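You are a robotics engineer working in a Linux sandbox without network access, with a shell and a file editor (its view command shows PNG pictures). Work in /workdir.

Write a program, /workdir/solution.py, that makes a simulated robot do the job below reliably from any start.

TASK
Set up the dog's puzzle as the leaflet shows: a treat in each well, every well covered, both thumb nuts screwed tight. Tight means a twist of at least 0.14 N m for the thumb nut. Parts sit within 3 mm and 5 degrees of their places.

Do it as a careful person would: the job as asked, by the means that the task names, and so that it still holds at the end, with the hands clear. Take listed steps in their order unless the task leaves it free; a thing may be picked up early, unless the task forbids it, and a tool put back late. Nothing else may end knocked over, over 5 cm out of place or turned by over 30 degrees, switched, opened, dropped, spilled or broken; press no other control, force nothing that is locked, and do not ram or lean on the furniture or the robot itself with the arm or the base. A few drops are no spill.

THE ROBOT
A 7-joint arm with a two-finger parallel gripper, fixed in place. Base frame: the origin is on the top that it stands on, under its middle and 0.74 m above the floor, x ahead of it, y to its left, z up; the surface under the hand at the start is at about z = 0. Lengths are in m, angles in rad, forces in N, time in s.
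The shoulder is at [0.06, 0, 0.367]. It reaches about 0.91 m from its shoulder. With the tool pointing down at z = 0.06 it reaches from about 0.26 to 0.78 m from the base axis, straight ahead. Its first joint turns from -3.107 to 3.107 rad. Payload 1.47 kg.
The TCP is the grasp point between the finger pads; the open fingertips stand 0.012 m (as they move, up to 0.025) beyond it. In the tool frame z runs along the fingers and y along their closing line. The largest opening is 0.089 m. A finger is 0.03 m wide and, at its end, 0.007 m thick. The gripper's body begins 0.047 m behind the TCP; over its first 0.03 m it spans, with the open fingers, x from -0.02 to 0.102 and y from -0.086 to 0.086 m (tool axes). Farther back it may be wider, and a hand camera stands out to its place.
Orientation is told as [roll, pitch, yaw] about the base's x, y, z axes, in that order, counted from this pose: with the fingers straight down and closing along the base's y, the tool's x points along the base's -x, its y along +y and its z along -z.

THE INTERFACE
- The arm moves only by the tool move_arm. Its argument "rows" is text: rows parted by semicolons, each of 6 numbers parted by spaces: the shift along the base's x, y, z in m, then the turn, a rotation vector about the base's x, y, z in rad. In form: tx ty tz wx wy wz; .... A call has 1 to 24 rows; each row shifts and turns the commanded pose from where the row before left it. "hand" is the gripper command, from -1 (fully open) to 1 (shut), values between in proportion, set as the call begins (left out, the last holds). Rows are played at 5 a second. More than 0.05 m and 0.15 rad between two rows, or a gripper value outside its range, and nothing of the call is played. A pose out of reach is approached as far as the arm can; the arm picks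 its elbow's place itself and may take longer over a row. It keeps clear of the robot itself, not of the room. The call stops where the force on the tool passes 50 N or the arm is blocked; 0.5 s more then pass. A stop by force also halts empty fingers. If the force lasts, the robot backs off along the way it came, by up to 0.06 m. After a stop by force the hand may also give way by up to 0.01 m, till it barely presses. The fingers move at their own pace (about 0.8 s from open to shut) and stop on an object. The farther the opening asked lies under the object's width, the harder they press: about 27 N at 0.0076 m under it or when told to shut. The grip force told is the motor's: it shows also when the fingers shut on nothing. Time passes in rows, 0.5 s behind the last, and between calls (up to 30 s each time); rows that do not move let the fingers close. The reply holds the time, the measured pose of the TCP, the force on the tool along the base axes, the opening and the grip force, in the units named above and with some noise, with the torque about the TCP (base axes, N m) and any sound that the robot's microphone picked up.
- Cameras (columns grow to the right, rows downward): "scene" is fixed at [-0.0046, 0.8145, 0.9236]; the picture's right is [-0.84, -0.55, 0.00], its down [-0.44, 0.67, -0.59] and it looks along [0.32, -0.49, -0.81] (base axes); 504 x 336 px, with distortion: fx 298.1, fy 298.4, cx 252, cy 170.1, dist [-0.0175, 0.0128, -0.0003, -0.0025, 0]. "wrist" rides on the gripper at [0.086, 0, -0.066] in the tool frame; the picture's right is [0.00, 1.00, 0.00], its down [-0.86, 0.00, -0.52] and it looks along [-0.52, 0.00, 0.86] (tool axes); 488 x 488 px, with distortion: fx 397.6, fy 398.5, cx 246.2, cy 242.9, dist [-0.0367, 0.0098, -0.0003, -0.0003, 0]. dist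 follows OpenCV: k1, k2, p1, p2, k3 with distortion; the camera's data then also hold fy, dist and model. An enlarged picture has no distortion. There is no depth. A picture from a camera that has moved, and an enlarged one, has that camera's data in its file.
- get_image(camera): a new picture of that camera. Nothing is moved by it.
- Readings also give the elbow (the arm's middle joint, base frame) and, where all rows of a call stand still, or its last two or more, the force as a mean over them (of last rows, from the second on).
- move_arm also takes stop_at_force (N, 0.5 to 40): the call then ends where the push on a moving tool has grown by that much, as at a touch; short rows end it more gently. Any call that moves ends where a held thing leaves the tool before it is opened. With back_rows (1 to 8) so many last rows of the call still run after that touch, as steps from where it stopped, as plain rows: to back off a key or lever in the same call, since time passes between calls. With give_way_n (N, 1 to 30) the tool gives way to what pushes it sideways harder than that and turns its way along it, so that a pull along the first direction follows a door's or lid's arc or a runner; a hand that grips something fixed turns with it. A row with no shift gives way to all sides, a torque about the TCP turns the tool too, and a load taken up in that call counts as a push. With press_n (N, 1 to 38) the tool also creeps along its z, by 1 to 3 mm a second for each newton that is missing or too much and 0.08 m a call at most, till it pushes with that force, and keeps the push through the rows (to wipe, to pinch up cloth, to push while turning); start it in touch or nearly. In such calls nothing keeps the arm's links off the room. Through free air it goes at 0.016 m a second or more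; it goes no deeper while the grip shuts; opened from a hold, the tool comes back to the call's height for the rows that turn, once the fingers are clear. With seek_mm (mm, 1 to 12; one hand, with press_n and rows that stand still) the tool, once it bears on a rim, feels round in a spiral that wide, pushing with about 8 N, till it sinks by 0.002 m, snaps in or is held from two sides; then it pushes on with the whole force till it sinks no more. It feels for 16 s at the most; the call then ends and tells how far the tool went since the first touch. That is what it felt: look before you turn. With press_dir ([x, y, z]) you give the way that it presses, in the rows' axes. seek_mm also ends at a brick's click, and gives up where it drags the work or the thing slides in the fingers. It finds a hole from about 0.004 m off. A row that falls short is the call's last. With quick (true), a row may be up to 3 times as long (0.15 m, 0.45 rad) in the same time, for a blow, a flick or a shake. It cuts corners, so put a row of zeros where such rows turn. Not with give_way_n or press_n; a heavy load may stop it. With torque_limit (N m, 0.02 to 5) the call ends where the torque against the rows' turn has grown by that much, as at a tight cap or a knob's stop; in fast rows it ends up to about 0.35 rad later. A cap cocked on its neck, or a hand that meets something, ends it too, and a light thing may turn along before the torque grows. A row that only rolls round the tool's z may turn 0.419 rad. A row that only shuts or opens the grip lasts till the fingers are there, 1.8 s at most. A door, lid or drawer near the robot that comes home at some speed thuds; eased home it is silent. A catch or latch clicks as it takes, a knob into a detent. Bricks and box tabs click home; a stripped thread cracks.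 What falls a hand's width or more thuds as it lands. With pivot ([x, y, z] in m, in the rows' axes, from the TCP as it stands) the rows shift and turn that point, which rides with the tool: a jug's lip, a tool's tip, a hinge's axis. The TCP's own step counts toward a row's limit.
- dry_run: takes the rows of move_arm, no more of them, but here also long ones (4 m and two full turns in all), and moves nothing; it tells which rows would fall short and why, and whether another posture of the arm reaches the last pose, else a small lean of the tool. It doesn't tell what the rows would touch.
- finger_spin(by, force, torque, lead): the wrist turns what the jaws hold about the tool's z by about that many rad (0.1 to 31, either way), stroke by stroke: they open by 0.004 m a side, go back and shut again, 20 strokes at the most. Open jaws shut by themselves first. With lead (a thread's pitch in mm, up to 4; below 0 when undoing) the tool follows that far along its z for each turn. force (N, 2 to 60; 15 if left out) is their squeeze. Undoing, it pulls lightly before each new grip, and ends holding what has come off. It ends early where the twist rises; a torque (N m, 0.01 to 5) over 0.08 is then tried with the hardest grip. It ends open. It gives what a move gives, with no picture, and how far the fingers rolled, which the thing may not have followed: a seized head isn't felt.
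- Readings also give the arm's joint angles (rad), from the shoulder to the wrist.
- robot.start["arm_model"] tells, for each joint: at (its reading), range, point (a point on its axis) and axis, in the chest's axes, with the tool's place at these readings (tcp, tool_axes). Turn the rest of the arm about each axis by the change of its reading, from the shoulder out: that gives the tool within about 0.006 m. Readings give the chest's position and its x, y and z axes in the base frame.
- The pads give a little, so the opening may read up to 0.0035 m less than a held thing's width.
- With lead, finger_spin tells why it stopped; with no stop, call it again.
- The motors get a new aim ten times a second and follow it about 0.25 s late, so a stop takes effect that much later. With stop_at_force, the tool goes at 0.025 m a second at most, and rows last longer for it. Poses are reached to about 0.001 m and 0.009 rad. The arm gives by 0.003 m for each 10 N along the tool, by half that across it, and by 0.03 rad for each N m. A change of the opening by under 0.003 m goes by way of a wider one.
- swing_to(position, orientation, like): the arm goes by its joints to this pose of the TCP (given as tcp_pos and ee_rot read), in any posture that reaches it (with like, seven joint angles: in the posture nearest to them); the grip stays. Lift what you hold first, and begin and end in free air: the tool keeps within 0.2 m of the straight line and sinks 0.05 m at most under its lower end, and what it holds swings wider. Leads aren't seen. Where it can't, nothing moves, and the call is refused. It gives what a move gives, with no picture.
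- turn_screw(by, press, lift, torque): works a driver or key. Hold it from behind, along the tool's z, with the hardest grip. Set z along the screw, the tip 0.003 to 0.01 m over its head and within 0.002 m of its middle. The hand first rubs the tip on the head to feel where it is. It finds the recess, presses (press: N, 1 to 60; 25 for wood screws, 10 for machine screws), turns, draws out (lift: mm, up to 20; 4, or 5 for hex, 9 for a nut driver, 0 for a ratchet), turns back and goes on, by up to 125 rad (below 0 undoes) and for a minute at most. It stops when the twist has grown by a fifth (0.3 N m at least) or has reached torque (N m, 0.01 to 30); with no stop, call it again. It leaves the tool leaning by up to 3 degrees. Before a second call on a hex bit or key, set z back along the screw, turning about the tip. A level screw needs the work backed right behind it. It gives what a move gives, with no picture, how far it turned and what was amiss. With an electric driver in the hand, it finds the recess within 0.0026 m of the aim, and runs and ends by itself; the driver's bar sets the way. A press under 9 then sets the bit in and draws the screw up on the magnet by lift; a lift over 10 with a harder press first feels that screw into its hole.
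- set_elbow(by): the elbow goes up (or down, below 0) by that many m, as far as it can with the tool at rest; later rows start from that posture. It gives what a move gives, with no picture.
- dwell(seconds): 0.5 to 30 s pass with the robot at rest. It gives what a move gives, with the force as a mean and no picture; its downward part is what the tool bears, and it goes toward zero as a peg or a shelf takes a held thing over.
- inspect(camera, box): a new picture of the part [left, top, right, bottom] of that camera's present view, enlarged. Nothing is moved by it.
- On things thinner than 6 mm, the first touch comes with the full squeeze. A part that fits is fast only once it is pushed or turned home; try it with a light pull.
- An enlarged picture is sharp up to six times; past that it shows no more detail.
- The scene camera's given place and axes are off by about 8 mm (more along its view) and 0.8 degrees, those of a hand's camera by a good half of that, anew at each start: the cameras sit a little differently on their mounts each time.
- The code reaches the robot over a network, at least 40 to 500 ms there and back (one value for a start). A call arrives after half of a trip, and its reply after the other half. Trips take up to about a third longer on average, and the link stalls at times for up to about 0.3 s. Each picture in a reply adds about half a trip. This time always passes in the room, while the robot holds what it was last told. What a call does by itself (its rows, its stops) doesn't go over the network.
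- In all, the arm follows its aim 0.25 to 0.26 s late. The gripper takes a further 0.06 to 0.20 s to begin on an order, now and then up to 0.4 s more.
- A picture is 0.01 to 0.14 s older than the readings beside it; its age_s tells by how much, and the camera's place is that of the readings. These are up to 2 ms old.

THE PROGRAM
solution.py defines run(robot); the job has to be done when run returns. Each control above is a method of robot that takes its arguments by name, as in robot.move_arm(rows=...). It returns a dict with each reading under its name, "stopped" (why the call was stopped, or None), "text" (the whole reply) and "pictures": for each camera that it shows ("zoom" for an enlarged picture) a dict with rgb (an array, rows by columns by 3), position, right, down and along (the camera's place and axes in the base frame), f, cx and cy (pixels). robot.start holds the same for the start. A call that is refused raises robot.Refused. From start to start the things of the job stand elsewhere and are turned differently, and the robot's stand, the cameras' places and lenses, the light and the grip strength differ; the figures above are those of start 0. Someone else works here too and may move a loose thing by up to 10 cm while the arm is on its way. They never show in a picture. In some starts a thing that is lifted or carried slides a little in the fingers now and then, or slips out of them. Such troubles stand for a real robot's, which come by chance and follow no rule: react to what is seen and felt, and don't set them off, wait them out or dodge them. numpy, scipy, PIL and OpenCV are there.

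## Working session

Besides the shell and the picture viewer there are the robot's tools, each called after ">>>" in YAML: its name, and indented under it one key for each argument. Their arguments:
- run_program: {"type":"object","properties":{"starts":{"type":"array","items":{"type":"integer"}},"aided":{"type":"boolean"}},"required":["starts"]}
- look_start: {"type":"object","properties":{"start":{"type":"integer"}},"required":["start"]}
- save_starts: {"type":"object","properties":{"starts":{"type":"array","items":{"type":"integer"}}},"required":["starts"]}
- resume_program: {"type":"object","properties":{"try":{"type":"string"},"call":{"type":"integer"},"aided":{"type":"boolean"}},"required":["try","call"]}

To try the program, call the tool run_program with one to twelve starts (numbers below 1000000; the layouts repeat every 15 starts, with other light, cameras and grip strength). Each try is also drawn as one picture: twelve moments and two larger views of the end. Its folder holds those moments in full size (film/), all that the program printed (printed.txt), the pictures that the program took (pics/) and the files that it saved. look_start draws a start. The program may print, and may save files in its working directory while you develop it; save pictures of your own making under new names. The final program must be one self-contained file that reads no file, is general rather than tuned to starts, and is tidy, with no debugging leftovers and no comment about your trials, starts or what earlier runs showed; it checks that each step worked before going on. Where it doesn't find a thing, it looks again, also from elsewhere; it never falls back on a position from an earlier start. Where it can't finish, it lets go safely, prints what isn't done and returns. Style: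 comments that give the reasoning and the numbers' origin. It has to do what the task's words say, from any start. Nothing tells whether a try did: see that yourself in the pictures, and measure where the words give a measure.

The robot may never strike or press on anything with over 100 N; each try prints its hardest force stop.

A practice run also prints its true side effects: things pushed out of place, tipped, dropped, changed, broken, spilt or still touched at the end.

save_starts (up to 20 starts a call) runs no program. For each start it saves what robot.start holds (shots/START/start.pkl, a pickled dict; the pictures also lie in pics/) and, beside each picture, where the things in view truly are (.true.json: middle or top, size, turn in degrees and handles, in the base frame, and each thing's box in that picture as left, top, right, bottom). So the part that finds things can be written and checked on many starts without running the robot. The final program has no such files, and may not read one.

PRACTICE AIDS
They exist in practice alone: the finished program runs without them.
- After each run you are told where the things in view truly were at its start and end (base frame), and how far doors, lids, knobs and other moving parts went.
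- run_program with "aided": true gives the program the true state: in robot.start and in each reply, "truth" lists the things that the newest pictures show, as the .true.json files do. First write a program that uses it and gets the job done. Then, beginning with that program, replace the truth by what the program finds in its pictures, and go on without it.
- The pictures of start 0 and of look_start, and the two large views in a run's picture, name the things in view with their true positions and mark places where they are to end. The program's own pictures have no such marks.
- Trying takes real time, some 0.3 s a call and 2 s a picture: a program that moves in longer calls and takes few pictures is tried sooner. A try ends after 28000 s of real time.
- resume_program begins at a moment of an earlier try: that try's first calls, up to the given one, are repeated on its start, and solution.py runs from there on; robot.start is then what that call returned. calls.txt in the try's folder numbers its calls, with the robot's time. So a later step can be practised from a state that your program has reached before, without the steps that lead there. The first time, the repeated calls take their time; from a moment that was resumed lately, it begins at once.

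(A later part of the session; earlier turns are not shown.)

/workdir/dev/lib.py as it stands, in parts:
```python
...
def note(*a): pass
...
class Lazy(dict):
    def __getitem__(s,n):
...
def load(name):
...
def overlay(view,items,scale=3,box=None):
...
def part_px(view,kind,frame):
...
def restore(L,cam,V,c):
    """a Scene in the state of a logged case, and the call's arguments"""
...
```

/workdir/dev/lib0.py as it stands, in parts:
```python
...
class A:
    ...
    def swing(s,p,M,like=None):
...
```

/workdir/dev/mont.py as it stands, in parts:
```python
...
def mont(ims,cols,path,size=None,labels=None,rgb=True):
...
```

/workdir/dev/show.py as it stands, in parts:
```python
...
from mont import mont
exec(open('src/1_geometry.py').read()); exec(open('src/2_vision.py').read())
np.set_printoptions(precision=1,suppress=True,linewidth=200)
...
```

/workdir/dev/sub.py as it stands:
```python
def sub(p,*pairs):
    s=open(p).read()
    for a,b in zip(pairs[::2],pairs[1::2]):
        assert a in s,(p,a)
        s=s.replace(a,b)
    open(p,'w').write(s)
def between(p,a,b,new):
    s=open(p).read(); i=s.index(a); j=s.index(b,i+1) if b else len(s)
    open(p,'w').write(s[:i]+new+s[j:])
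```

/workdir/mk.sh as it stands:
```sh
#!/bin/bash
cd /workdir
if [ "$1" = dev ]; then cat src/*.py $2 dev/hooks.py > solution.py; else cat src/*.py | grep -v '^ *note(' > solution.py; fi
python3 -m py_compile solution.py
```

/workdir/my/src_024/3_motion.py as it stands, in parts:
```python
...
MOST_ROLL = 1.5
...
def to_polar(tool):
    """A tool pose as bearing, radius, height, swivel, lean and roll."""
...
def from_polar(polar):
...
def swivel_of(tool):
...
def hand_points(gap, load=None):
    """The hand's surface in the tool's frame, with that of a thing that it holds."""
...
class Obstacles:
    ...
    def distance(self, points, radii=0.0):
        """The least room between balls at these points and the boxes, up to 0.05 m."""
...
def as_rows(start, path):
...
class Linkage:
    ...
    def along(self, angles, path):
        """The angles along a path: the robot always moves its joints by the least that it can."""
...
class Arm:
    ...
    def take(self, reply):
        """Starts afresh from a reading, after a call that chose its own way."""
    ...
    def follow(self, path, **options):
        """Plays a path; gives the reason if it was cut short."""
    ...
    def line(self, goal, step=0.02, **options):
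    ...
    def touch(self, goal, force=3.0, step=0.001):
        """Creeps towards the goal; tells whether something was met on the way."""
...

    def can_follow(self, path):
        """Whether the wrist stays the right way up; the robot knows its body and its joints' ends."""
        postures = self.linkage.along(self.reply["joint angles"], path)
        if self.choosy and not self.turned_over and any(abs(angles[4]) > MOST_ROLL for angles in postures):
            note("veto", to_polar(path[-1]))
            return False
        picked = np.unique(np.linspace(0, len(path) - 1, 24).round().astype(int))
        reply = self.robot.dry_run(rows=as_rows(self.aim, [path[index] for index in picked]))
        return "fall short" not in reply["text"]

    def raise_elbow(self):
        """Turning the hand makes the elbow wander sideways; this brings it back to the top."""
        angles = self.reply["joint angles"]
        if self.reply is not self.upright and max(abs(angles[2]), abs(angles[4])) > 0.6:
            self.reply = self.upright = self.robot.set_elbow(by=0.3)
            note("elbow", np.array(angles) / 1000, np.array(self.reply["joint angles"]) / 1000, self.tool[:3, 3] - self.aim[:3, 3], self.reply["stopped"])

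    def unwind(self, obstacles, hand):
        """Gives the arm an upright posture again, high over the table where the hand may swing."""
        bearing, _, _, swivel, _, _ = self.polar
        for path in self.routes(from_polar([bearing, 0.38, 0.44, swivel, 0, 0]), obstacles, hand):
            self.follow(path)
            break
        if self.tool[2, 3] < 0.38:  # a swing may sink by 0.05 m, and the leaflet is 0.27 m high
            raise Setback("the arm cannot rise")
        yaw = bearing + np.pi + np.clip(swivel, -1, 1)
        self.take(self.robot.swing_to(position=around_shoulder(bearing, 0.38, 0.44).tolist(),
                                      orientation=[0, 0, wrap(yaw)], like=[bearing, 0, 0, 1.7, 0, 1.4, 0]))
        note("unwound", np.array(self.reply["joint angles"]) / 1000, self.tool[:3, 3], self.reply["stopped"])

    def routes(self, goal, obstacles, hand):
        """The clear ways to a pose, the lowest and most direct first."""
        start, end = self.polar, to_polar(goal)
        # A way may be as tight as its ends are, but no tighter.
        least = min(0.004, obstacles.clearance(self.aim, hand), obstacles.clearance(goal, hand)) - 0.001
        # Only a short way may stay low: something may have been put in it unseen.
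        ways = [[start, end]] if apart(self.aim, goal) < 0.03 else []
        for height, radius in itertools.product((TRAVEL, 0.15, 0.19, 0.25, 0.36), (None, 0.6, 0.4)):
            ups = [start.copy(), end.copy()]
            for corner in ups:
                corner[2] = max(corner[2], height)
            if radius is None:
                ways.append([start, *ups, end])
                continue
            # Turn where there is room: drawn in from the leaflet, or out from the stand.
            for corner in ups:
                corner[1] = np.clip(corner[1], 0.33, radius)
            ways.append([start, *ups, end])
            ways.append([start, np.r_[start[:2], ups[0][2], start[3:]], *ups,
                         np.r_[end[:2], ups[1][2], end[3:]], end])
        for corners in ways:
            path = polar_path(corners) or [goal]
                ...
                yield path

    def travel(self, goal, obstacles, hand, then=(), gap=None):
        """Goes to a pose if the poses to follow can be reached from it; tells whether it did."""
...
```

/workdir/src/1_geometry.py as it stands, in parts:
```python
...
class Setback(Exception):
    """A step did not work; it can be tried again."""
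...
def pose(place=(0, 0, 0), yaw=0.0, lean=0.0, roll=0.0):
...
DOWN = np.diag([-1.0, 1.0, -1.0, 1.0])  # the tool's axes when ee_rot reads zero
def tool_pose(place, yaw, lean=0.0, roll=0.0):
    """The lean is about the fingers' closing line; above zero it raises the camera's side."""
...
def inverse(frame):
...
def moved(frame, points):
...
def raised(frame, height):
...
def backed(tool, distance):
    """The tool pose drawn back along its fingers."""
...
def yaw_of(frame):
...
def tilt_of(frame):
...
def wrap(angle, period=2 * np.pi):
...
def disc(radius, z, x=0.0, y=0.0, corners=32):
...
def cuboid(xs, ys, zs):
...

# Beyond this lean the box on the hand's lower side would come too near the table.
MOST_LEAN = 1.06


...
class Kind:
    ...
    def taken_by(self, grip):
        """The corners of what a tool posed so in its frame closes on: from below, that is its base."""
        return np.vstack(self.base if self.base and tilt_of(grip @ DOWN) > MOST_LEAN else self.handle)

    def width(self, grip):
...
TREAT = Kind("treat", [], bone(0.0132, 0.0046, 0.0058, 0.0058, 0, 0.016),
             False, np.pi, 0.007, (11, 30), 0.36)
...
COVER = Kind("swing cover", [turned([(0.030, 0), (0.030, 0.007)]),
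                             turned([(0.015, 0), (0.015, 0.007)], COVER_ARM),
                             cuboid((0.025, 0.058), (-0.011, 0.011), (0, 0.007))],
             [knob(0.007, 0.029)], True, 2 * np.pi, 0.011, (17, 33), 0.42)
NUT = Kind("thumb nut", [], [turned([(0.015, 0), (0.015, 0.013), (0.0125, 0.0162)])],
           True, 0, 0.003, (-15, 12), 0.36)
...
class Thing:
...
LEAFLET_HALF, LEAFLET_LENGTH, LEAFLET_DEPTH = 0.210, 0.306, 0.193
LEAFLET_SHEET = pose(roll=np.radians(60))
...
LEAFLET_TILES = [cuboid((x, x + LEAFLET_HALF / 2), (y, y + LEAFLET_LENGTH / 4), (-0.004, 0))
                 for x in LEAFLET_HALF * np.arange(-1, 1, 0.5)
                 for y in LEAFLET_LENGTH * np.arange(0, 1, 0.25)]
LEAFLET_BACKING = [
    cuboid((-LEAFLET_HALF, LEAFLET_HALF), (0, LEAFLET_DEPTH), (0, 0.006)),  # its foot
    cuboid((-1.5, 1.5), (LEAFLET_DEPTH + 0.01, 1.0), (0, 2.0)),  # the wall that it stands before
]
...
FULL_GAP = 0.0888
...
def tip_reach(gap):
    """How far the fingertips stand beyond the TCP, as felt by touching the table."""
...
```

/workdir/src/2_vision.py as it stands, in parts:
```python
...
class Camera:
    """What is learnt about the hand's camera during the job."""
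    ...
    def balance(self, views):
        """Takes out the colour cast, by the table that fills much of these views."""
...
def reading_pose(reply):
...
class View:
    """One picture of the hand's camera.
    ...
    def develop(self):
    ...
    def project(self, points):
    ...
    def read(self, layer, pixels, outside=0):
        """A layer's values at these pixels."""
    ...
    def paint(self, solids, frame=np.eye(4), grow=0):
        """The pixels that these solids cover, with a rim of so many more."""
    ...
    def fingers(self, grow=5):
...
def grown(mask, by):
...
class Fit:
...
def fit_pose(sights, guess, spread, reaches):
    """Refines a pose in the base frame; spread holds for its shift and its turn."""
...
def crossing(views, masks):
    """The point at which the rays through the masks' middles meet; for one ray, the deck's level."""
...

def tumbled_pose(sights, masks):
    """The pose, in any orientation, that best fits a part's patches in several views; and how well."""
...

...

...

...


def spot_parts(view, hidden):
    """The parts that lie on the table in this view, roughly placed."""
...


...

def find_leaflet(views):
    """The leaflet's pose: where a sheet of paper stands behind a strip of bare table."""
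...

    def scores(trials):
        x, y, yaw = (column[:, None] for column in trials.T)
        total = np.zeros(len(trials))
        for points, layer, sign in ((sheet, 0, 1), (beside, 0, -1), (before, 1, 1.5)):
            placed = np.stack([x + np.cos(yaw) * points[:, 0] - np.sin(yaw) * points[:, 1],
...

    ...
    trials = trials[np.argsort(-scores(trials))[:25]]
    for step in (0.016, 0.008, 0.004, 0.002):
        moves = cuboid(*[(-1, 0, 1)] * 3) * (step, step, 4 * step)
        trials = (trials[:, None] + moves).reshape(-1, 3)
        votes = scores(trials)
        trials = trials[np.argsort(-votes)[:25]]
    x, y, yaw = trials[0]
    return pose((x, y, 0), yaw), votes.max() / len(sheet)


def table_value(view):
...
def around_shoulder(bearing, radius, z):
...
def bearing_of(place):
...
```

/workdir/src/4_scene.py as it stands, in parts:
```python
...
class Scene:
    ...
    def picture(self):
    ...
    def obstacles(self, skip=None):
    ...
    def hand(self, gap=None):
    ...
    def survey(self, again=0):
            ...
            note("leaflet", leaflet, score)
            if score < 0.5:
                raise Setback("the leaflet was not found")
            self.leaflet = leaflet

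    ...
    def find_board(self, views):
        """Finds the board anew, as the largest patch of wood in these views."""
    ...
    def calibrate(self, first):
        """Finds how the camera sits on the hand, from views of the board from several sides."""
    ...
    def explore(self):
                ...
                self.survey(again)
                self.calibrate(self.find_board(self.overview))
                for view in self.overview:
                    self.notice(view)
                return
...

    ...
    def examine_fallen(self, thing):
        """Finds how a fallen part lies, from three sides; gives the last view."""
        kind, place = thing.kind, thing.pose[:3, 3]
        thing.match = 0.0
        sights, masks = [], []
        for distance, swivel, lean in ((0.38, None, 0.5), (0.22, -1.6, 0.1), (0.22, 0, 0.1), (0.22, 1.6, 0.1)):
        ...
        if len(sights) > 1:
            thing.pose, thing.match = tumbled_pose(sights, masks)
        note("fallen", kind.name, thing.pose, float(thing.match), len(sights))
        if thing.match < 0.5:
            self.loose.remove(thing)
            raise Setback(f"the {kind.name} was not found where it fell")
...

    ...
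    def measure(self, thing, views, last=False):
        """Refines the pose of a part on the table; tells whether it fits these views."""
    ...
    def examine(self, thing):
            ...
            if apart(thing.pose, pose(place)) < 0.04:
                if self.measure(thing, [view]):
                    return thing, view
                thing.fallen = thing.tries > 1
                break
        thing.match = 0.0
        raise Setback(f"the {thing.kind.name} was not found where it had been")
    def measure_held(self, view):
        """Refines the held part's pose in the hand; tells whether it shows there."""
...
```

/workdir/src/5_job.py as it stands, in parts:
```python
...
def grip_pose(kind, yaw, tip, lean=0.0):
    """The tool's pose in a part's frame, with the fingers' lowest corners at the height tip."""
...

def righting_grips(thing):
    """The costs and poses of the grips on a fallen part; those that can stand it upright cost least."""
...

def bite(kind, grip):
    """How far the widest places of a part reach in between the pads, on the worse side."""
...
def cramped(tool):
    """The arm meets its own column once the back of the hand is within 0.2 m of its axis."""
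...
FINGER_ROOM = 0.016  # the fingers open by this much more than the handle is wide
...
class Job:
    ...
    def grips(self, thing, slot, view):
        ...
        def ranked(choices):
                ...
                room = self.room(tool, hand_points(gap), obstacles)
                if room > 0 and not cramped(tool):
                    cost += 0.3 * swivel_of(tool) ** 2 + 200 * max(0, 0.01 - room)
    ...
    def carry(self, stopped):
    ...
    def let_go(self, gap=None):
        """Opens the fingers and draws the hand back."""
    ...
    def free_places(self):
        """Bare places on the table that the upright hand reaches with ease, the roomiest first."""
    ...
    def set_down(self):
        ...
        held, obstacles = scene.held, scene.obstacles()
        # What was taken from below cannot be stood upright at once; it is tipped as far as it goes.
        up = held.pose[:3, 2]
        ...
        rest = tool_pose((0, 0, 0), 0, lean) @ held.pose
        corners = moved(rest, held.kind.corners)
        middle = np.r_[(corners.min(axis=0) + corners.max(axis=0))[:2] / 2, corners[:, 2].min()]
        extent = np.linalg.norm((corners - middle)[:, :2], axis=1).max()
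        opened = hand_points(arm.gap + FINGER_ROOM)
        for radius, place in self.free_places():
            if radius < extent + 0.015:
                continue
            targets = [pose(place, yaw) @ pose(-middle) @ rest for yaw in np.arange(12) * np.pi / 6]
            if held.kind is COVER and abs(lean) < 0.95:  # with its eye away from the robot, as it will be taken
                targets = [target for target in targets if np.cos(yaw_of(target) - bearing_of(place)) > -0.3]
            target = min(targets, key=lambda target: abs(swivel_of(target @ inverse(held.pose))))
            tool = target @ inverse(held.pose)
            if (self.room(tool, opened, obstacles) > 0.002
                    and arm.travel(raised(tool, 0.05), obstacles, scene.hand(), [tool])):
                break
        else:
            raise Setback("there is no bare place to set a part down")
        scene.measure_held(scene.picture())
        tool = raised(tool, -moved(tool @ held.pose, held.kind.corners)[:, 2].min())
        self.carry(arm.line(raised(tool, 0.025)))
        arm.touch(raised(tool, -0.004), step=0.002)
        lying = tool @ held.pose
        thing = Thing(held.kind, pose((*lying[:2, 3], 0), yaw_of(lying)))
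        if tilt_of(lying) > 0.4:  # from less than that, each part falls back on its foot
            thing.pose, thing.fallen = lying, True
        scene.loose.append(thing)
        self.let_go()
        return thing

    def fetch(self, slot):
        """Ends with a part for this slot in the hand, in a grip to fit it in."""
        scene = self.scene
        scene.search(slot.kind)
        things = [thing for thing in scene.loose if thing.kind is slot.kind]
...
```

View /workdir/my/show.png

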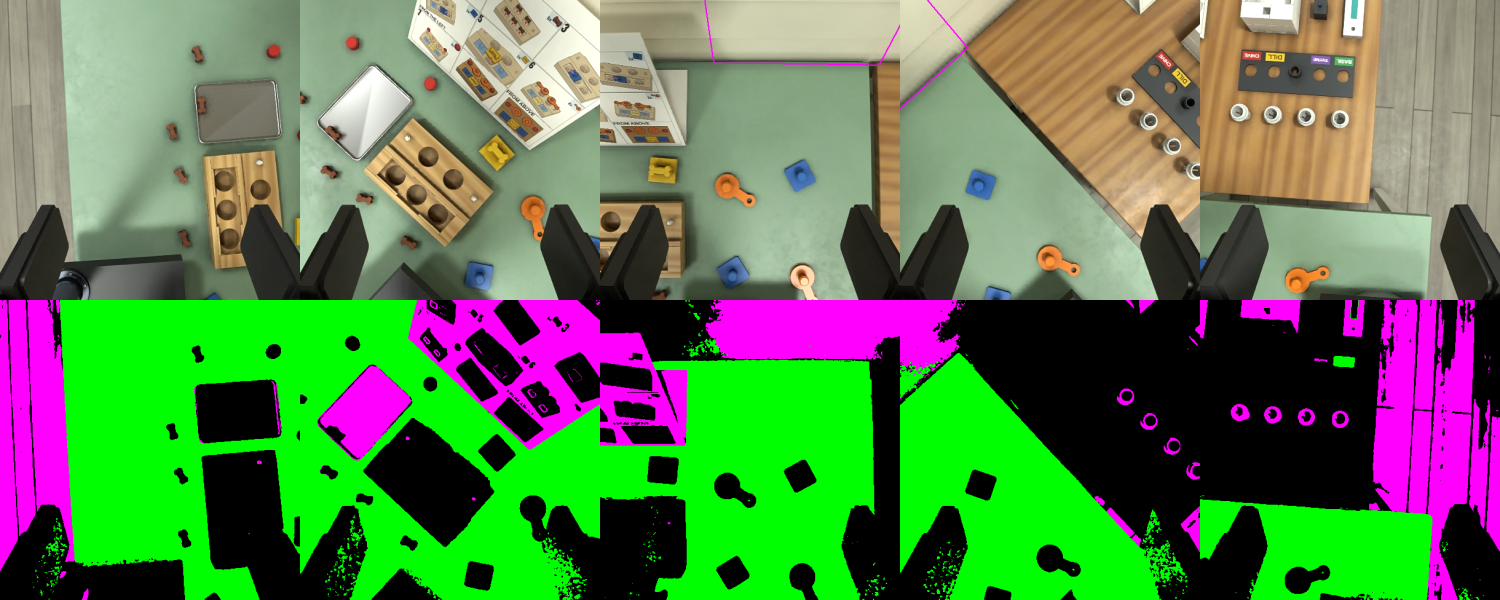

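```bash
cd /workdir && cat > dev/t_leaflet.py <<'E'
exec(open('dev/lib.py').read())
import os,gc
# cache of the first five survey views of each run, with the true leaflet
os.makedirs('my/surveys',exist_ok=True)
for r in sorted(glob.glob('runs/02[1-9]_*')+glob.glob('runs/0[3-9]*_*')):
    f='my/surveys/'+r.split('_')[1]+'.pkl'
    if os.path.exists(f) or not os.path.exists(r+'/log.pkl'): continue
    L,cam,V=load(os.path.basename(r))
    tr=[t for n in V for t in (dict.__getitem__(V,n)[0]['reply'].get('truth') or []) if 'leaflet' in t['name']]
    if not tr: continue
    pickle.dump(dict(start=L['start'],views=[(dict.__getitem__(V,n)[0],{k:dict.__getitem__(V,n)[1][k] for k in ('tcp_pos','ee_rot')}) for n in list(V)[:5]],truth=tr[0]),open(f,'wb'))
    del L,V; gc.collect()
def survey(f):
    d=pickle.load(open(f,'rb')); cam=Camera(d['start'])
    vs=[View(e['reply']['pictures']['wrist'],cam,reading_pose(l),e['gap']) for e,l in d['views']]
    cam.balance(vs)
    t=d['truth']; T=pose((*t['centre'][:2],0),np.radians(t['yaw']))@pose((0,-LEAFLET_DEPTH/2,0))
    return vs,T
if __name__=='__main__' and len(sys.argv)>1:
    for f in sorted(glob.glob('my/surveys/*')):
        vs,T=survey(f)
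        P,s=find_leaflet(vs); D=inverse(T)@P
        # the same with the true leaflet painted over in the table's colour
        for v in vs:
            m=v.paint(LEAFLET_TILES,T@LEAFLET_SHEET,10)|v.paint(LEAFLET_BACKING[:1],T,10)
            v.rgb=v.rgb.copy(); v.rgb[m]=np.median(v.rgb[v.table],axis=0) if v.table.any() else 0; v.develop()
        print(f[16:-4],'%.2f/%.2f'%(s,find_leaflet(vs)[1]),'%.0f,%.0f,%.0f'%(*(1000*D[:2,3]),np.degrees(yaw_of(D))),end=' | ')
E
time python3 dev/t_leaflet.py go
```

```text
1 1.72/1.19 -5,-6,-1 | 11 1.13/0.60 5,16,1 | 12 1.99/1.10 -3,3,2 | 16 1.61/1.45 -5,2,-2 | 17 1.51/1.14 6,-1,-3 | 18 1.79/1.27 -2,-1,-3 | 19 1.32/1.32 11,-3,-1 | 20 1.61/1.05 -3,-5,-2 | 21 1.85/1.85 57,-641,-177 | 22 1.51/1.40 -6,0,-3 | 23 1.83/1.08 5,3,2 | 24 1.45/0.60 -8,0,-2 | 25 1.25/0.82 4,-4,-2 | 26 1.23/0.71 -2,6,3 | 27 1.65/1.44 3,4,1 | 28 1.51/0.59 -5,-3,-2 | 29 1.56/0.92 -6,8,1 | 30 1.13/1.05 1,9,1 | 32 1.55/1.10 4,0,-3 | 33 1.78/1.37 -1,-2,-3 | 36 1.50/1.15 5,1,-0 | 37 1.56/1.13 -3,-2,-2 | 39 1.38/0.92 4,4,-3 | 43 1.68/1.68 30,-632,177 | 45 1.10/1.13 490,210,-0 | 48 1.72/1.39 -2,-1,-2 | 5 1.59/1.06 -3,3,-2 | 
real	2m2.823s
user	2m23.787s
sys	0m26.731s
```

```bash
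cd /workdir && python3 - <<'E'
exec(open('dev/sub.py').read())
between('src/2_vision.py','def find_leaflet','    def scores','''def paper_and_print(view):
    """The pixels of paper, and those among coloured drawings on it; a pale wall has none of these."""
    paper = (view.saturation < 0.2) & ~view.table & (view.value > 0.7 * table_value(view))
    ink = (view.saturation > 0.3) & ~view.table & (view.value > 0.3 * table_value(view))
    outlines = ink & grown(paper, 3) & ~grown(view.table & (view.saturation > 0.12), 4)
    # The drawings are up to 50 pixels wide and as far apart; a lone edge does not outlast this.
    drawn = ~grown(~grown(outlines, 25), 31)
    printed = grown(drawn, 22) & ~view.table
    return paper | printed, printed


def find_leaflet(views):
    """The leaflet's pose: where a printed sheet stands behind a strip of bare table."""
    across = np.linspace(-0.195, 0.195, 9)
    up = np.linspace(0.015, 0.29, 6)
    sheet = moved(LEAFLET_SHEET, [(x, y, 0) for x in across for y in up])
    beside = moved(LEAFLET_SHEET, [(side * 0.232, y, 0) for side in (-1, 1) for y in up])
    before = np.array([(x, -0.018, 0) for x in np.linspace(-0.22, 0.22, 13)])
    layers = [[cv2.GaussianBlur(((2.0 * mask - 1) * ~view.fingers()).astype(np.float32), (0, 0), 3)
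               for mask in (*paper_and_print(view), view.table)] for view in views]

''')
sub('src/2_vision.py',"((sheet, 0, 1), (beside, 0, -1), (before, 1, 1.5))","((sheet, 0, 0.5), (sheet, 1, 1), (beside, 0, -1), (before, 2, 1.5))")
E
python3 - <<'E'
import sys; sys.argv=['x']
exec(open('dev/t_leaflet.py').read())
ims=[]
for s in (45,43,21,19,11):
    vs,T=survey(f'my/surveys/start{s}.pkl')
    for v in vs:
        a,b=paper_and_print(v); im=overlay(v,[],1)
        im[b]=im[b]*0.6+np.array([100,0,100]); im[a&~b]=im[a&~b]*0.6+np.array([0,0,100])
        m=v.paint(LEAFLET_TILES,T@LEAFLET_SHEET); im[m^grown(m,3)]=(255,255,0)
        ims.append(im)
mont(ims,5,'my/show.png',230)
E
time python3 dev/t_leaflet.py go
```

```text
1 1.90/0.49 -12,-2,-2 | 11 1.92/0.47 11,11,2 | 12 3.17/0.47 6,4,1 | 16 1.77/0.49 -8,5,-2 | 17 2.17/0.47 11,2,-2 | 18 2.05/0.46 -9,4,-1 | 19 1.60/0.47 10,0,-2 | 20 1.78/0.46 -17,-3,-1 | 21 2.15/0.47 8,3,1 | 22 1.68/0.48 -9,6,-1 | 23 2.34/0.47 5,7,3 | 24 1.97/0.47 -8,2,-2 | 25 2.12/0.46 -1,-1,-1 | 26 1.77/0.47 -14,6,2 | 27 1.98/0.47 -12,2,1 | 28 2.17/0.47 9,0,2 | 29 2.40/0.47 2,7,0 | 30 1.48/0.47 0,5,0 | 32 1.89/0.47 2,3,-2 | 33 2.02/0.49 -11,2,-1 | 36 1.92/0.47 12,5,1 | 37 1.76/0.46 -11,4,-1 | 39 1.73/0.47 -6,8,-3 | 43 1.95/0.46 2,9,-2 | 45 1.94/0.47 1,-4,1 | 48 2.15/0.49 -11,2,-1 | 5 1.79/0.47 -15,7,0 | 
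real	2m54.187s
user	3m50.668s
sys	0m22.001s
```

View /workdir/my/show.png

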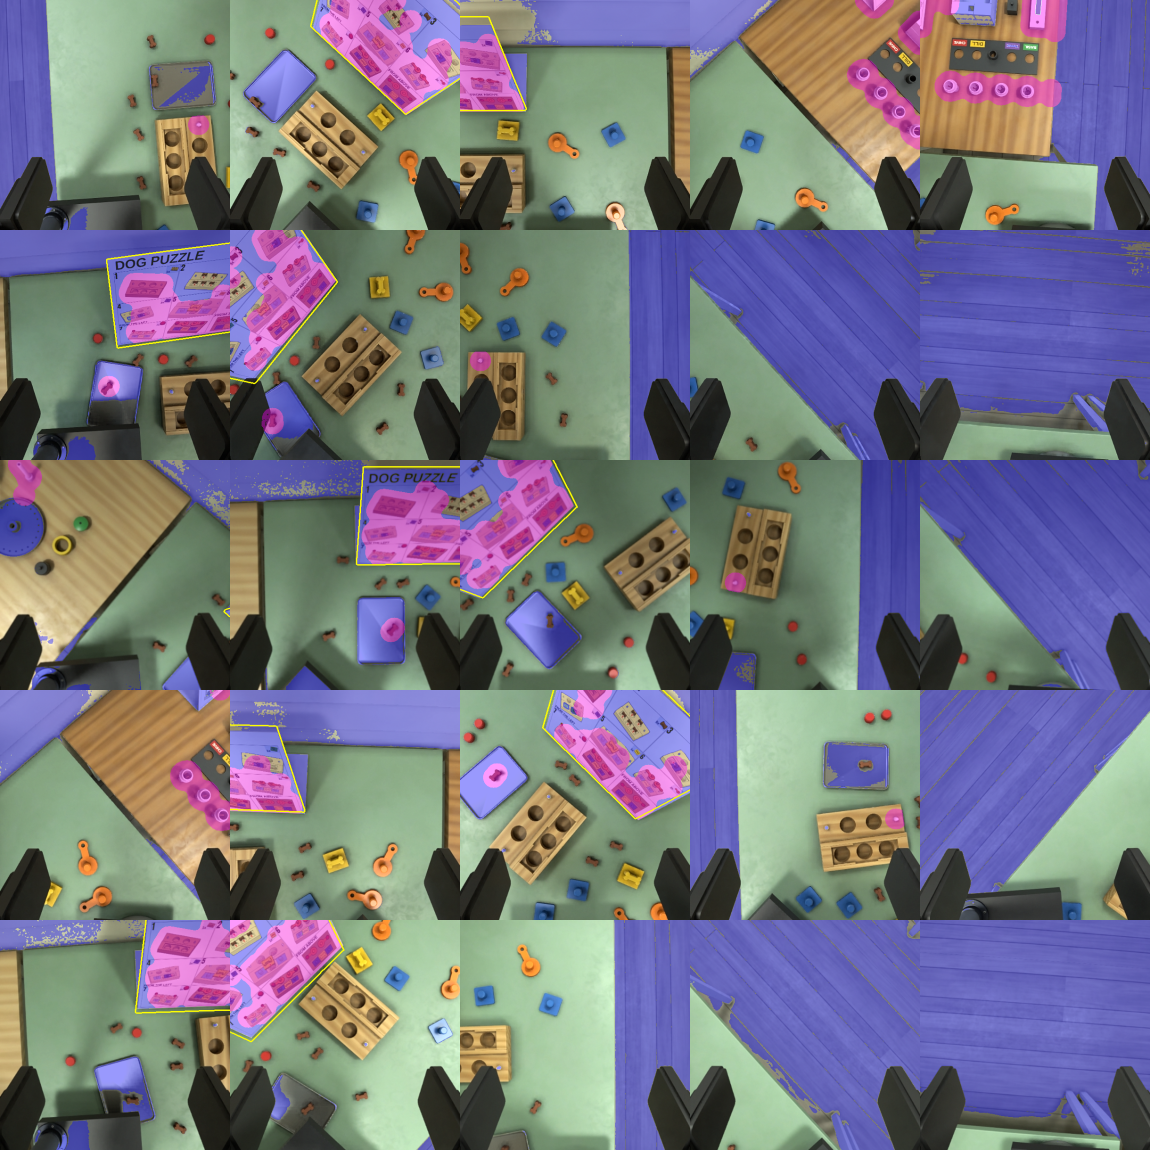

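```bash
cd /workdir && python3 - <<'E'
exec(open('dev/sub.py').read())
sub('src/2_vision.py',"    def scores(trials):","    def scores(trials, printed=1):","((sheet, 0, 0.5), (sheet, 1, 1),","((sheet, 0, 0.5), (sheet, 1, printed),",
"""    for step in (0.016, 0.008, 0.004, 0.002):
        moves = cuboid(*[(-1, 0, 1)] * 3) * (step, step, 4 * step)
        trials = (trials[:, None] + moves).reshape(-1, 3)
        votes = scores(trials)
        trials = trials[np.argsort(-votes)[:25]]
    x, y, yaw = trials[0]
    return pose((x, y, 0), yaw), votes.max() / len(sheet)
""","""    for step in (0.016, 0.008, 0.008, 0.004, 0.002):
        moves = cuboid(*[(-1, 0, 1)] * 3) * (step, step, 4 * step)
        trials = (trials[:, None] + moves).reshape(-1, 3)
        # The print tells which thing it is, but only the paper's outline just where it stands.
        trials = trials[np.argsort(-scores(trials, printed=step > 0.01))[:25]]
    x, y, yaw = trials[0]
    return pose((x, y, 0), yaw), scores(trials[:1])[0] / len(sheet)
""")
sub('src/4_scene.py',"            if score < 0.5:\n","            if score < 0.9:  # a strip of table before nothing at all scores 0.5\n",
"""                self.calibrate(self.find_board(self.overview))
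""","""                self.calibrate(self.find_board(self.overview))
                self.leaflet = max((self.leaflet, 0.9), find_leaflet(self.overview), key=lambda pair: pair[1])[0]
""")
sub('dev/t_leaflet.py',"""        for v in vs:
            m=""","""        for v in vs*(sys.argv[1]=='decoy'):
            m=""","'%.2f/%.2f'%(s,find_leaflet(vs)[1])","'%.2f'%s,'%.2f'%find_leaflet(vs)[1] if sys.argv[1]=='decoy' else ''")
E
python3 dev/t_leaflet.py go; echo; python3 - <<'E'
exec(open('dev/lib.py').read())
for run,a,b in (('027_start43',226,250),('027_start48',66,74)):
    L,cam,V=load(run); print(run)
    for e in L['log'][a:b]:
        R=e['reply']
        if 'tcp_pos' in R and e['call'] not in('get_image','dry_run'): print(e['n'],e['call'],e['stack'][1:3],np.round(R['tcp_pos'],3).tolist(),np.round(R['ee_rot'],2).tolist(),np.round(R['joint angles'],1).tolist(),(R['stopped'] or '')[:40])
    print([(n[0],n[1],np.round(n[3][2,:3],2).tolist()) for n in L['notes'] if n[1]=='grip'][-2:])
E
```

```text
1 1.90  -8,-7,-0 | 11 1.87  3,13,2 | 12 2.89  -15,5,0 | 16 1.73  -11,-1,-0 | 17 2.14  8,2,-2 | 18 2.07  -9,5,-2 | 19 1.48  18,-6,3 | 20 1.67  -1,-1,-0 | 21 2.04  -6,6,-1 | 22 1.65  -4,8,-1 | 23 2.30  5,5,2 | 24 1.91  -10,4,-1 | 25 2.11  -2,0,-1 | 26 1.74  -12,6,1 | 27 1.97  -11,4,0 | 28 2.05  -4,3,-1 | 29 2.21  -12,7,0 | 30 1.41  9,3,1 | 32 1.87  0,5,-2 | 33 2.01  -9,2,-1 | 36 1.81  -9,6,-1 | 37 1.74  -5,7,0 | 39 1.71  -2,4,-1 | 43 1.91  6,6,1 | 45 1.83  11,-0,-1 | 48 2.14  -11,2,-1 | 5 1.77  -9,9,1 | 
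027_start43
227 set_elbow ['travel', 'pick'] [0.484, 0.3, 0.134] [0.0, 0.1, -0.96] [-2.3, -0.5, 2.9, 2.0, 0.4, 0.7, -1.9] 
229 move_arm ['travel', 'pick'] [0.526, 0.293, 0.12] [-0.0, -0.65, -2.95] [-2.4, -1.2, 2.5, 0.9, 0.7, 1.9, 0.0] 
230 move_arm ['travel', 'pick'] [0.526, 0.294, 0.07] [0.0, -0.66, -2.99] [-2.4, -1.4, 2.5, 0.8, 0.8, 1.8, 0.1] 
231 move_arm ['line', 'pick'] [0.526, 0.294, 0.07] [0.0, -0.66, -2.99] [-2.4, -1.4, 2.5, 0.8, 0.8, 1.8, 0.1] 
232 move_arm ['line', 'touch'] [0.51, 0.29, 0.032] [0.0, -0.66, -3.0] [-2.4, -1.3, 2.5, 0.9, 0.7, 1.7, 0.1] stopped in row 15: the force on the tool
233 move_arm ['line', 'pick'] [0.51, 0.291, 0.034] [0.0, -0.66, -2.99] [-2.4, -1.3, 2.5, 0.9, 0.7, 1.7, 0.1] 
234 move_arm ['pick', 'fetch'] [0.51, 0.291, 0.035] [0.0, -0.66, -3.0] [-2.4, -1.3, 2.5, 0.9, 0.7, 1.7, 0.1] 
235 move_arm ['line', 'pick'] [0.528, 0.294, 0.07] [0.0, -0.66, -3.0] [-2.4, -1.4, 2.5, 0.8, 0.7, 1.8, 0.1] 
236 set_elbow ['travel', 'set_down'] [0.528, 0.294, 0.07] [0.0, -0.66, -2.99] [-2.5, -1.3, 2.7, 0.8, 0.6, 1.8, 0.1] 
238 move_arm ['travel', 'set_down'] [0.432, -0.041, 0.12] [0.01, 1.06, -3.13] [-1.9, -0.6, 2.0, 2.9, 3.1, 1.1, -2.6] 
239 move_arm ['travel', 'set_down'] [0.432, -0.04, 0.073] [0.0, 1.06, -3.14] [-2.6, -0.5, 2.6, 2.9, 3.1, 1.2, -2.9] 
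241 move_arm ['line', 'set_down'] [0.432, -0.039, 0.048] [0.01, 1.06, -3.14] [-2.8, -0.6, 2.8, 2.8, 3.1, 1.3, -2.9] 
242 move_arm ['line', 'touch'] [0.432, -0.039, 0.025] [0.01, 1.06, -3.14] [-2.9, -0.7, 2.9, 2.8, 3.1, 1.4, -3.0] stopped in row 15: the force on the tool
243 move_arm ['let_go', 'set_down'] [0.432, -0.04, 0.025] [0.01, 1.06, -3.14] [-2.9, -0.7, 2.9, 2.8, 3.1, 1.4, -3.0] 
244 move_arm ['line', 'let_go'] [0.404, -0.04, 0.056] [0.01, 1.06, -3.14] [-2.8, -0.6, 2.7, 2.9, 3.1, 1.4, -2.9] 
245 set_elbow ['travel', 'look_at'] [0.404, -0.04, 0.055] [0.01, 1.06, -3.14] [-3.0, -0.6, 2.9, 2.9, 3.0, 1.4, -3.0] 
246 move_arm ['unwind', 'travel'] [0.408, -0.039, 0.132] [0.0, 1.02, -3.14] [-2.5, -0.1, 2.3, 3.0, 2.9, 0.9, -3.1] 
247 set_elbow ['travel', 'look_at'] [0.408, -0.039, 0.132] [0.0, 1.02, -3.14] [-2.5, -0.1, 2.3, 3.0, 2.9, 0.9, -3.1] 
248 move_arm ['unwind', 'travel'] [0.408, -0.04, 0.133] [0.0, 1.02, -3.14] [-2.5, -0.1, 2.3, 3.0, 2.9, 0.9, -3.1] 
249 set_elbow ['travel', 'look_at'] [0.408, -0.039, 0.133] [0.0, 1.02, -3.14] [-2.5, -0.1, 2.3, 3.0, 2.9, 0.9, -3.1] 
250 move_arm ['unwind', 'travel'] [0.408, -0.039, 0.133] [0.0, 1.02, -3.14] [-2.5, -0.1, 2.3, 3.0, 2.9, 0.9, -3.1] 
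[(197, 'grip', [0.0, 0.0, -1.0]), (230, 'grip', [-0.79, 0.0, 0.62])]
027_start48
69 move_arm ['travel', 'pick'] [0.424, -0.053, 0.107] [0.01, -0.39, -1.54] [-0.4, 0.2, 0.4, 2.6, -1.0, 0.6, -0.8] 
70 move_arm ['line', 'pick'] [0.423, -0.054, 0.107] [0.01, -0.39, -1.54] [-0.4, 0.2, 0.4, 2.6, -1.0, 0.6, -0.8] 
71 move_arm ['line', 'touch'] [0.423, -0.065, 0.066] [0.01, -0.39, -1.54] [-0.4, 0.4, 0.3, 2.5, -1.2, 0.5, -0.6] 
72 move_arm ['pick', 'fetch'] [0.423, -0.065, 0.065] [0.01, -0.39, -1.54] [-0.4, 0.4, 0.3, 2.5, -1.2, 0.5, -0.6] 
73 move_arm ['line', 'pick'] [0.423, -0.053, 0.108] [-0.0, -0.39, -1.54] [-0.4, 0.2, 0.4, 2.6, -1.0, 0.6, -0.8] 
74 move_arm ['line', 'touch'] [0.422, -0.054, 0.066] [-0.0, -0.39, -1.54] [-0.3, 0.4, 0.3, 2.5, -1.2, 0.5, -0.6] stopped in row 12: the force on the tool
[(42, 'grip', [0.0, 0.0, -1.0]), (69, 'grip', [0.93, 0.0, -0.36])]
```

```bash
cd /workdir && python3 - <<'E'
exec(open('dev/lib.py').read())
L,cam,V=load('027_start39'); ims=[]
for n in L['notes']:
    if n[1]=='fallen' and n[0] in (889,922,1084,1142):
        P=n[3]; cen=moved(P,(0,0,.008))
        for m in [m for m in V if m<=n[0]][-4:]:
            v=V[m]; x,y=v.project(cen[None])[0].astype(int); h=42
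            x=np.clip(x,h,488-h); y=np.clip(y,h,488-h)
            im=overlay(v,[(part_px(v,NUT,P),(255,0,255))],3,(x-h,y-h,x+h,y+h)); cv2.putText(im,str(m),(2,14),0,0.5,(255,255,255),1); ims.append(im)
mont(ims,8,'my/show.png',200)
import os
for r in sorted(glob.glob('runs/02[347]_*')):
    L=pickle.load(open(r+'/log.pkl','rb')); A=np.array([e['reply']['joint angles'] for e in L['log'] if 'joint angles' in e['reply']])
    print(r[5:],'j6min %.2f j5max %.2f'%(A[:,5].min(),abs(A[:,4]).max()),[n[0] for n in L['notes'] if n[1]=='unwound'],end=' | ')
E
```

```text
023_start16 j6min -0.28 j5max 1.58 [] | 023_start17 j6min -0.05 j5max 2.16 [] | 023_start18 j6min -0.35 j5max 1.54 [] | 023_start19 j6min -0.78 j5max 1.77 [] | 023_start21 j6min 0.09 j5max 1.47 [] | 023_start22 j6min -0.33 j5max 1.18 [] | 023_start23 j6min -1.24 j5max 2.79 [] | 023_start24 j6min -0.28 j5max 1.35 [] | 024_start20 j6min -0.61 j5max 1.31 [321, 556] | 024_start23 j6min -1.54 j5max 2.71 [18, 151, 255, 347] | 024_start25 j6min -0.04 j5max 1.73 [] | 024_start26 j6min -0.64 j5max 1.00 [] | 024_start27 j6min -0.44 j5max 1.25 [] | 024_start28 j6min 0.09 j5max 1.39 [21] | 024_start29 j6min -0.19 j5max 1.38 [] | 024_start30 j6min -0.04 j5max 1.69 [297, 339] | 024_start32 j6min -1.55 j5max 2.95 [274, 321] | 024_start33 j6min -0.14 j5max 1.39 [19] | 024_start36 j6min -0.22 j5max 0.94 [] | 024_start37 j6min -0.48 j5max 1.20 [] | 027_start39 j6min -1.62 j5max 3.07 [18, 695, 909, 978, 1052, 1133, 1167] | 027_start43 j6min 0.14 j5max 3.07 [] | 027_start45 j6min -0.04 j5max 1.56 [] | 027_start48 j6min 0.07 j5max 1.19 [] | 
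```

View /workdir/my/show.png

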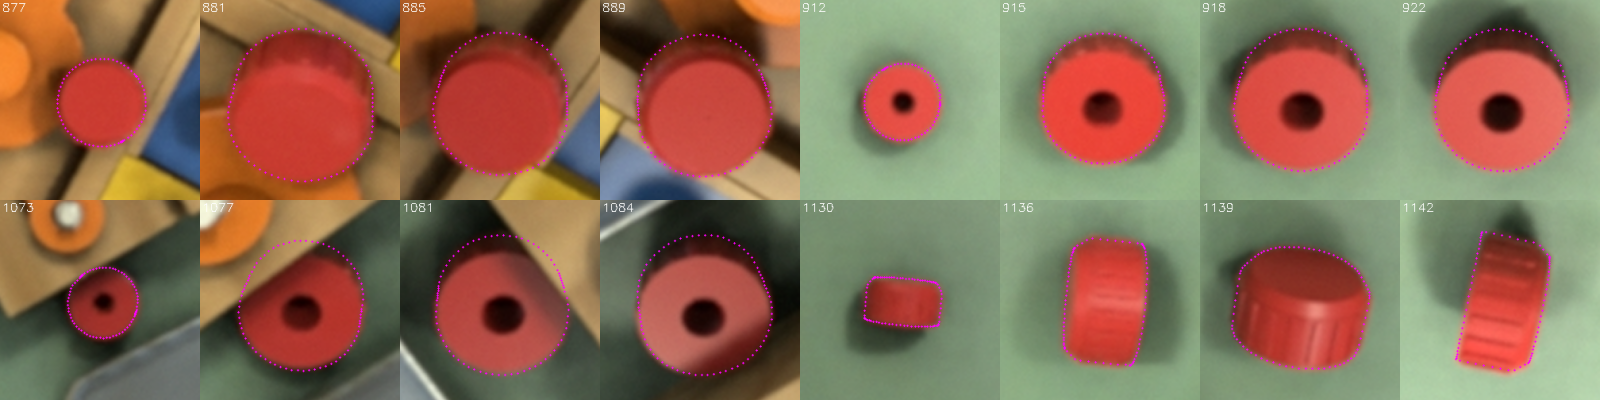

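```bash
cd /workdir && python3 - <<'E'
exec(open('dev/sub.py').read())
between('src/2_vision.py','def tumbled_pose','def spot_parts','''def hole_votes(views, frame):
    """In how many views, less those that speak against it, a nut's dark hole is in its foot."""
    votes = 0
    for view, (z, side) in itertools.product(views, ((0, -1), (NUT.height, 1))):
        way = view.pose[:3, 3] - moved(frame, (0, 0, z))
        if side * frame[:3, 2] @ way > 0.25 * np.linalg.norm(way):
            inner, ring = (np.median(view.read(view.value, view.project(moved(frame, disc(radius, z)))))
                           for radius in (0.0015, 0.009))
            votes += -side if inner < 0.6 * ring else side
    return votes


def tumbled_pose(sights, masks, ground):
    """The pose, in any orientation, that best fits a part's patches in several views; and how well."""
    kind, views = sights[0].kind, [sight.view for sight in sights]
    middle = crossing(views, masks)
    faces = np.vstack([kind.corners * (share, share, 1) for share in (1, 0.5, 0)])

    def drawn(frame):
        return [sight.view.paint(kind.solids, frame) & ~sight.hidden for sight in sights]

    def match(frame):
        return np.mean([(one & other).sum() / (one | other).sum() for one, other in zip(drawn(frame), masks)])

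    def sense(frame):
        """The outline hardly tells up from down; but a part neither floats nor sinks in."""
        room = ground.distance(moved(frame, faces))
        return -5 * max(0, -room, room - 0.008) + (0.04 * hole_votes(views, frame) if kind is NUT else 0)

    step = np.pi / 8
    guesses = []
    for tilt in step * np.arange(5 if kind is TREAT else 9):  # a treat is as good either way up
        for way in np.linspace(0, 2 * np.pi, max(1, round(16 * np.sin(tilt))), endpoint=False):
            for yaw in np.arange(0, max(kind.symmetry, step) - 0.01, step):
                frame = pose(middle, way, tilt) @ pose((0, 0, -kind.height / 3), yaw)
                guesses.append(pose(middle - crossing(views, drawn(frame))) @ frame)
    fits = [fit_pose(sights, guess, [0.006] * 3 + [0.25] * 3, (0.006, 0.004, 0.002, 0.001, 0.001))
            for guess in sorted(guesses, key=lambda guess: -match(guess) - sense(guess))[:16]]
    note("tumbled", kind.name, [(frame, fit, float(match(frame)), float(sense(frame))) for frame, fit in fits])
    return max(((frame, (fit.share + match(frame)) / 2) for frame, fit in fits),
               key=lambda pair: pair[1] + sense(pair[0]))


''')
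sub('src/4_scene.py',"tumbled_pose(sights, masks)","tumbled_pose(sights, masks, self.obstacles(thing))",
"        if thing.match < 0.5:\n","        if thing.match < 0.4:\n",
"""                if self.measure(thing, [view]):
                    return thing, view
                thing.fallen = thing.tries > 1
                break
""","""                fits = self.measure(thing, [view])
                if fits and (thing.kind is not NUT or hole_votes([view], thing.pose) >= 0):
                    return thing, view
                thing.fallen = fits or thing.tries > 1
                break
""",
"""        thing.match = 0.0
        raise Setback(f"the {thing.kind.name} was not found where it had been")""",
"""        thing.match *= thing.fallen
        raise Setback(f"the {thing.kind.name} was not found as it had been")""")
between('src/5_job.py','def righting_grips','def bite','''def setting_lean(kind, grip):
    """The tool's lean for setting down a part held by this grip, and the tilt that the part then keeps.

    Beyond these leans the camera, or the box on the hand's other side, would meet the table.
    """
    up = grip[2, :3]
    if abs(up[1]) > 0.7:
        return 0.0, np.pi / 2
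    wanted = wrap(np.arctan2(up[0], -up[2]) - 0.15, np.pi if kind is TREAT else 2 * np.pi) + 0.15
    lean = np.clip(wanted, -0.6, 0.9)
    return lean, abs(wanted - lean)


def righting_grips(thing):
    """The costs and poses of the grips on a fallen part; those that can stand it upright cost least."""
    kind = thing.kind
    middle = (0, 0, np.vstack(kind.base or kind.handle)[:, 2].max() / 2)
    closings = [pose(middle, yaw) for yaw in np.linspace(0, 2 * np.pi, 24 if kind.round else 4, endpoint=False)]
    if kind is TREAT:  # it can also be taken by its flat faces
        closings += [pose(middle, roll=side * np.pi / 2) for side in (-1, 1)]
    for closing, lean in itertools.product(closings, 0.15 * np.arange(-20, 22)):
        grip = closing @ tool_pose((0, 0, 0), 0, lean)
        tool = thing.pose @ grip
        slant, roll = tilt_of(tool @ DOWN), abs(tool[2, 1])
        if slant > 0.9 or roll > 0.5 or kind.width(grip) > FULL_GAP - 0.02:
            continue
        last_lean, tilt = setting_lean(kind, grip)
        # A shallower grip leaves more room under the fingertips.
        for short in (0, 0.004, 0.009, 0.014)[:2 if kind.base else 4]:
            if tilt_of(grip @ DOWN) < FROM_BELOW:
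                choice = grip_pose(kind, yaw_of(closing), kind.handle_foot + 0.003 + short, lean)
            else:
                choice = backed(grip, tip_reach(kind.width(grip)) - 0.006 + short)
            if bite(kind, choice) > 0.004:
                yield abs(last_lean) + 3 * tilt + 0.3 * slant + 3 * roll + 150 * short, choice


''')
sub('src/1_geometry.py',"""# Beyond this lean the box on the hand's lower side would come too near the table.
MOST_LEAN = 1.06
""","""FROM_BELOW = 1.1  # fingers that lean further against a part no longer clear its base
""","> MOST_LEAN else","> FROM_BELOW else")
between('src/5_job.py',"        # What was taken from below","        corners = moved(rest",'''        lean, tilt = setting_lean(held.kind, inverse(held.pose))
        rest = tool_pose((0, 0, 0), 0, lean) @ held.pose
''')
between('src/5_job.py',"        opened = hand_points(arm.gap","        scene.loose.append(thing)\n        self.let_go()",'''        opened = hand_points(arm.gap + FINGER_ROOM)
        # A hand that leans far outward turns its wrist over, so such a one leans sideways.
        swivel = 1.7 if lean > 0.65 else 0.0

        def grounded(tool):
            lowest = min(moved(tool @ held.pose, held.kind.corners)[:, 2].min(), moved(tool, opened)[:, 2].min())
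            return raised(tool, -lowest)

        for radius, place in self.free_places():
            if radius < extent + 0.015 + 0.02 * (tilt > 0.4):
                continue
            targets = [pose(place, yaw) @ pose(-middle) @ rest for yaw in np.arange(12) * np.pi / 6]
            if held.kind is COVER and not swivel:  # with its eye away from the robot, as it will be taken
                targets = [target for target in targets if np.cos(yaw_of(target) - bearing_of(place)) > -0.3]
            tool = grounded(min((target @ inverse(held.pose) for target in targets),
                                key=lambda tool: abs(abs(swivel_of(tool)) - swivel)))
            if (self.room(tool, opened, obstacles) > 0.002
                    and arm.travel(raised(tool, 0.05), obstacles, scene.hand(), [tool])):
                break
        else:
            raise Setback("there is no bare place to set a part down")
        scene.measure_held(scene.picture())
        tool = grounded(tool)
        self.carry(arm.line(raised(tool, 0.025)))
        arm.touch(raised(tool, -0.004), step=0.002)
        lying = tool @ held.pose
        thing = Thing(held.kind, pose((*lying[:2, 3], 0), yaw_of(lying)))
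        if tilt > 0.4:  # from less than that, each part falls back on its foot
            thing.pose, thing.fallen = lying, True
''')
sub('src/5_job.py',"""                if room > 0 and not cramped(tool):""","""                if room > 0.0025 * thing.fallen and not cramped(tool):""")
between('src/3_motion.py',"    def can_follow","    def raise_elbow",'''    def reaches(self, path):
        """Asks the robot, which knows its own body and its joints' ends."""
        picked = np.unique(np.linspace(0, len(path) - 1, 24).round().astype(int))
        reply = self.robot.dry_run(rows=as_rows(self.aim, [path[index] for index in picked]))
        return "fall short" not in reply["text"]

    def can_follow(self, path):
        """Whether a path can be played with the wrist staying the right way up."""
        postures = self.linkage.along(self.reply["joint angles"], path)
        if self.choosy and not self.turned_over and any(abs(angles[4]) > MOST_ROLL for angles in postures):
            note("veto", to_polar(path[-1]))
            return False
        return self.reaches(path)

''')
between('src/3_motion.py',"    def unwind","    def routes",'''    def unwind(self, obstacles, hand):
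        """Gives the arm an upright posture again, high over the table where the hand may swing."""
        bearing, _, _, swivel, lean, _ = self.polar
        for turn, tilt, radius in itertools.product((0, 1, -1), (0, lean), (0.38, 0.52)):
            high = from_polar([bearing, radius, 0.44, np.clip(swivel + turn, -3, 3), tilt, 0])
            path = next(self.routes(high, obstacles, hand), None)
            if path and self.reaches(path):
                self.follow(path)
                break
        if self.tool[2, 3] > 0.38:  # a swing may sink by 0.05 m, and the leaflet is 0.27 m high
            yaw = bearing + np.pi + np.clip(swivel, -1, 1)
            with contextlib.suppress(self.robot.Refused):  # it may find a way the next time
                self.take(self.robot.swing_to(position=around_shoulder(bearing, 0.38, 0.44).tolist(),
                                              orientation=[0, 0, wrap(yaw)], like=[bearing, 0, 0, 1.7, 0, 1.4, 0]))
        note("unwound", np.array(self.reply["joint angles"]) / 1000, self.tool[:3, 3], self.reply["stopped"])

''')
E
cat > dev/t_fallen.py <<'E'
exec(open('dev/lib.py').read())
import os
TN={'treat':'bone treat','slider':'puzzle slider'}
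only=[a[1:] for a in sys.argv[1:] if a[0]=='-']
for r in [r for a in sys.argv[1:] if a[0]!='-' for r in sorted(glob.glob(f'runs/{a}*'))]:
    L,cam,V=load(os.path.basename(r))
    for n in L['notes']:
        if n[1]!='fallen' or (only and n[2].split()[-1] not in only and str(n[0]) not in only): continue
        c=[c for c in L['cases'] if c['name']=='examine_fallen' and c['n']<=n[0]][-1]
        sc,(thing,)=restore(L,cam,V,c); k=thing.kind
        thing=[t for t in sc.loose if t.kind is k and np.allclose(t.pose,thing.pose)][0]
        vs=[m for m in V if c['n']<m<=n[0]]; it=iter(vs); sc.look_at=lambda *a:V[next(it)]
        try: sc.examine_fallen(thing)
        except Setback: pass
        P=thing.pose; cen=moved(P,(k.corners.min(0)+k.corners.max(0))/2)
        t=min([t for m in vs for t in (V[m].truth or []) if t['name']==TN.get(k.name,k.name)],key=lambda t:np.linalg.norm(np.array(t['centre'])-cen))
        print(r[9:],n[0],k.name[-5:],'%.2f'%thing.match,'tilt %.0f/%s'%(np.degrees(tilt_of(P)),t.get('tilt')),'err %.1f'%(1000*np.linalg.norm(cen-t['centre'])),end=' | ')
E
time python3 dev/t_fallen.py 027_start39 -slider -cover -nut -block; ./mk.sh dev dev/drop.py
```

```text
start39 393 lider 0.98 tilt 13/13 err 0.5 | start39 466 lider 0.96 tilt 0/0 err 0.8 | start39 485 lider 0.96 tilt 1/0 err 0.6 | start39 572 block 0.89 tilt 0/0 err 1.4 | start39 662 cover 0.94 tilt 1/0 err 0.6 | start39 692 cover 0.97 tilt 1/0 err 0.6 | start39 814 cover 0.95 tilt 7/8 err 0.8 | start39 889 b nut 0.94 tilt 8/10 err 1.1 | start39 922 b nut 0.95 tilt 177/180 err 0.4 | start39 1003 b nut 0.96 tilt 177/180 err 0.7 | start39 1084 b nut 0.86 tilt 177/180 err 0.7 | start39 1142 b nut 0.94 tilt 86/86 err 0.3 | start39 1259 b nut 0.94 tilt 10/13 err 0.8 | start39 1290 b nut 0.88 tilt 92/86 err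 0.8 | 
real	4m38.655s
user	4m35.007s
sys	0m2.094s
```

```bash
cd /workdir && sed -i 's/^DROP_SHARE=.*/DROP_SHARE=0.6/' dev/drop.py && ./mk.sh dev dev/drop.py
```

```text
(no output)
```

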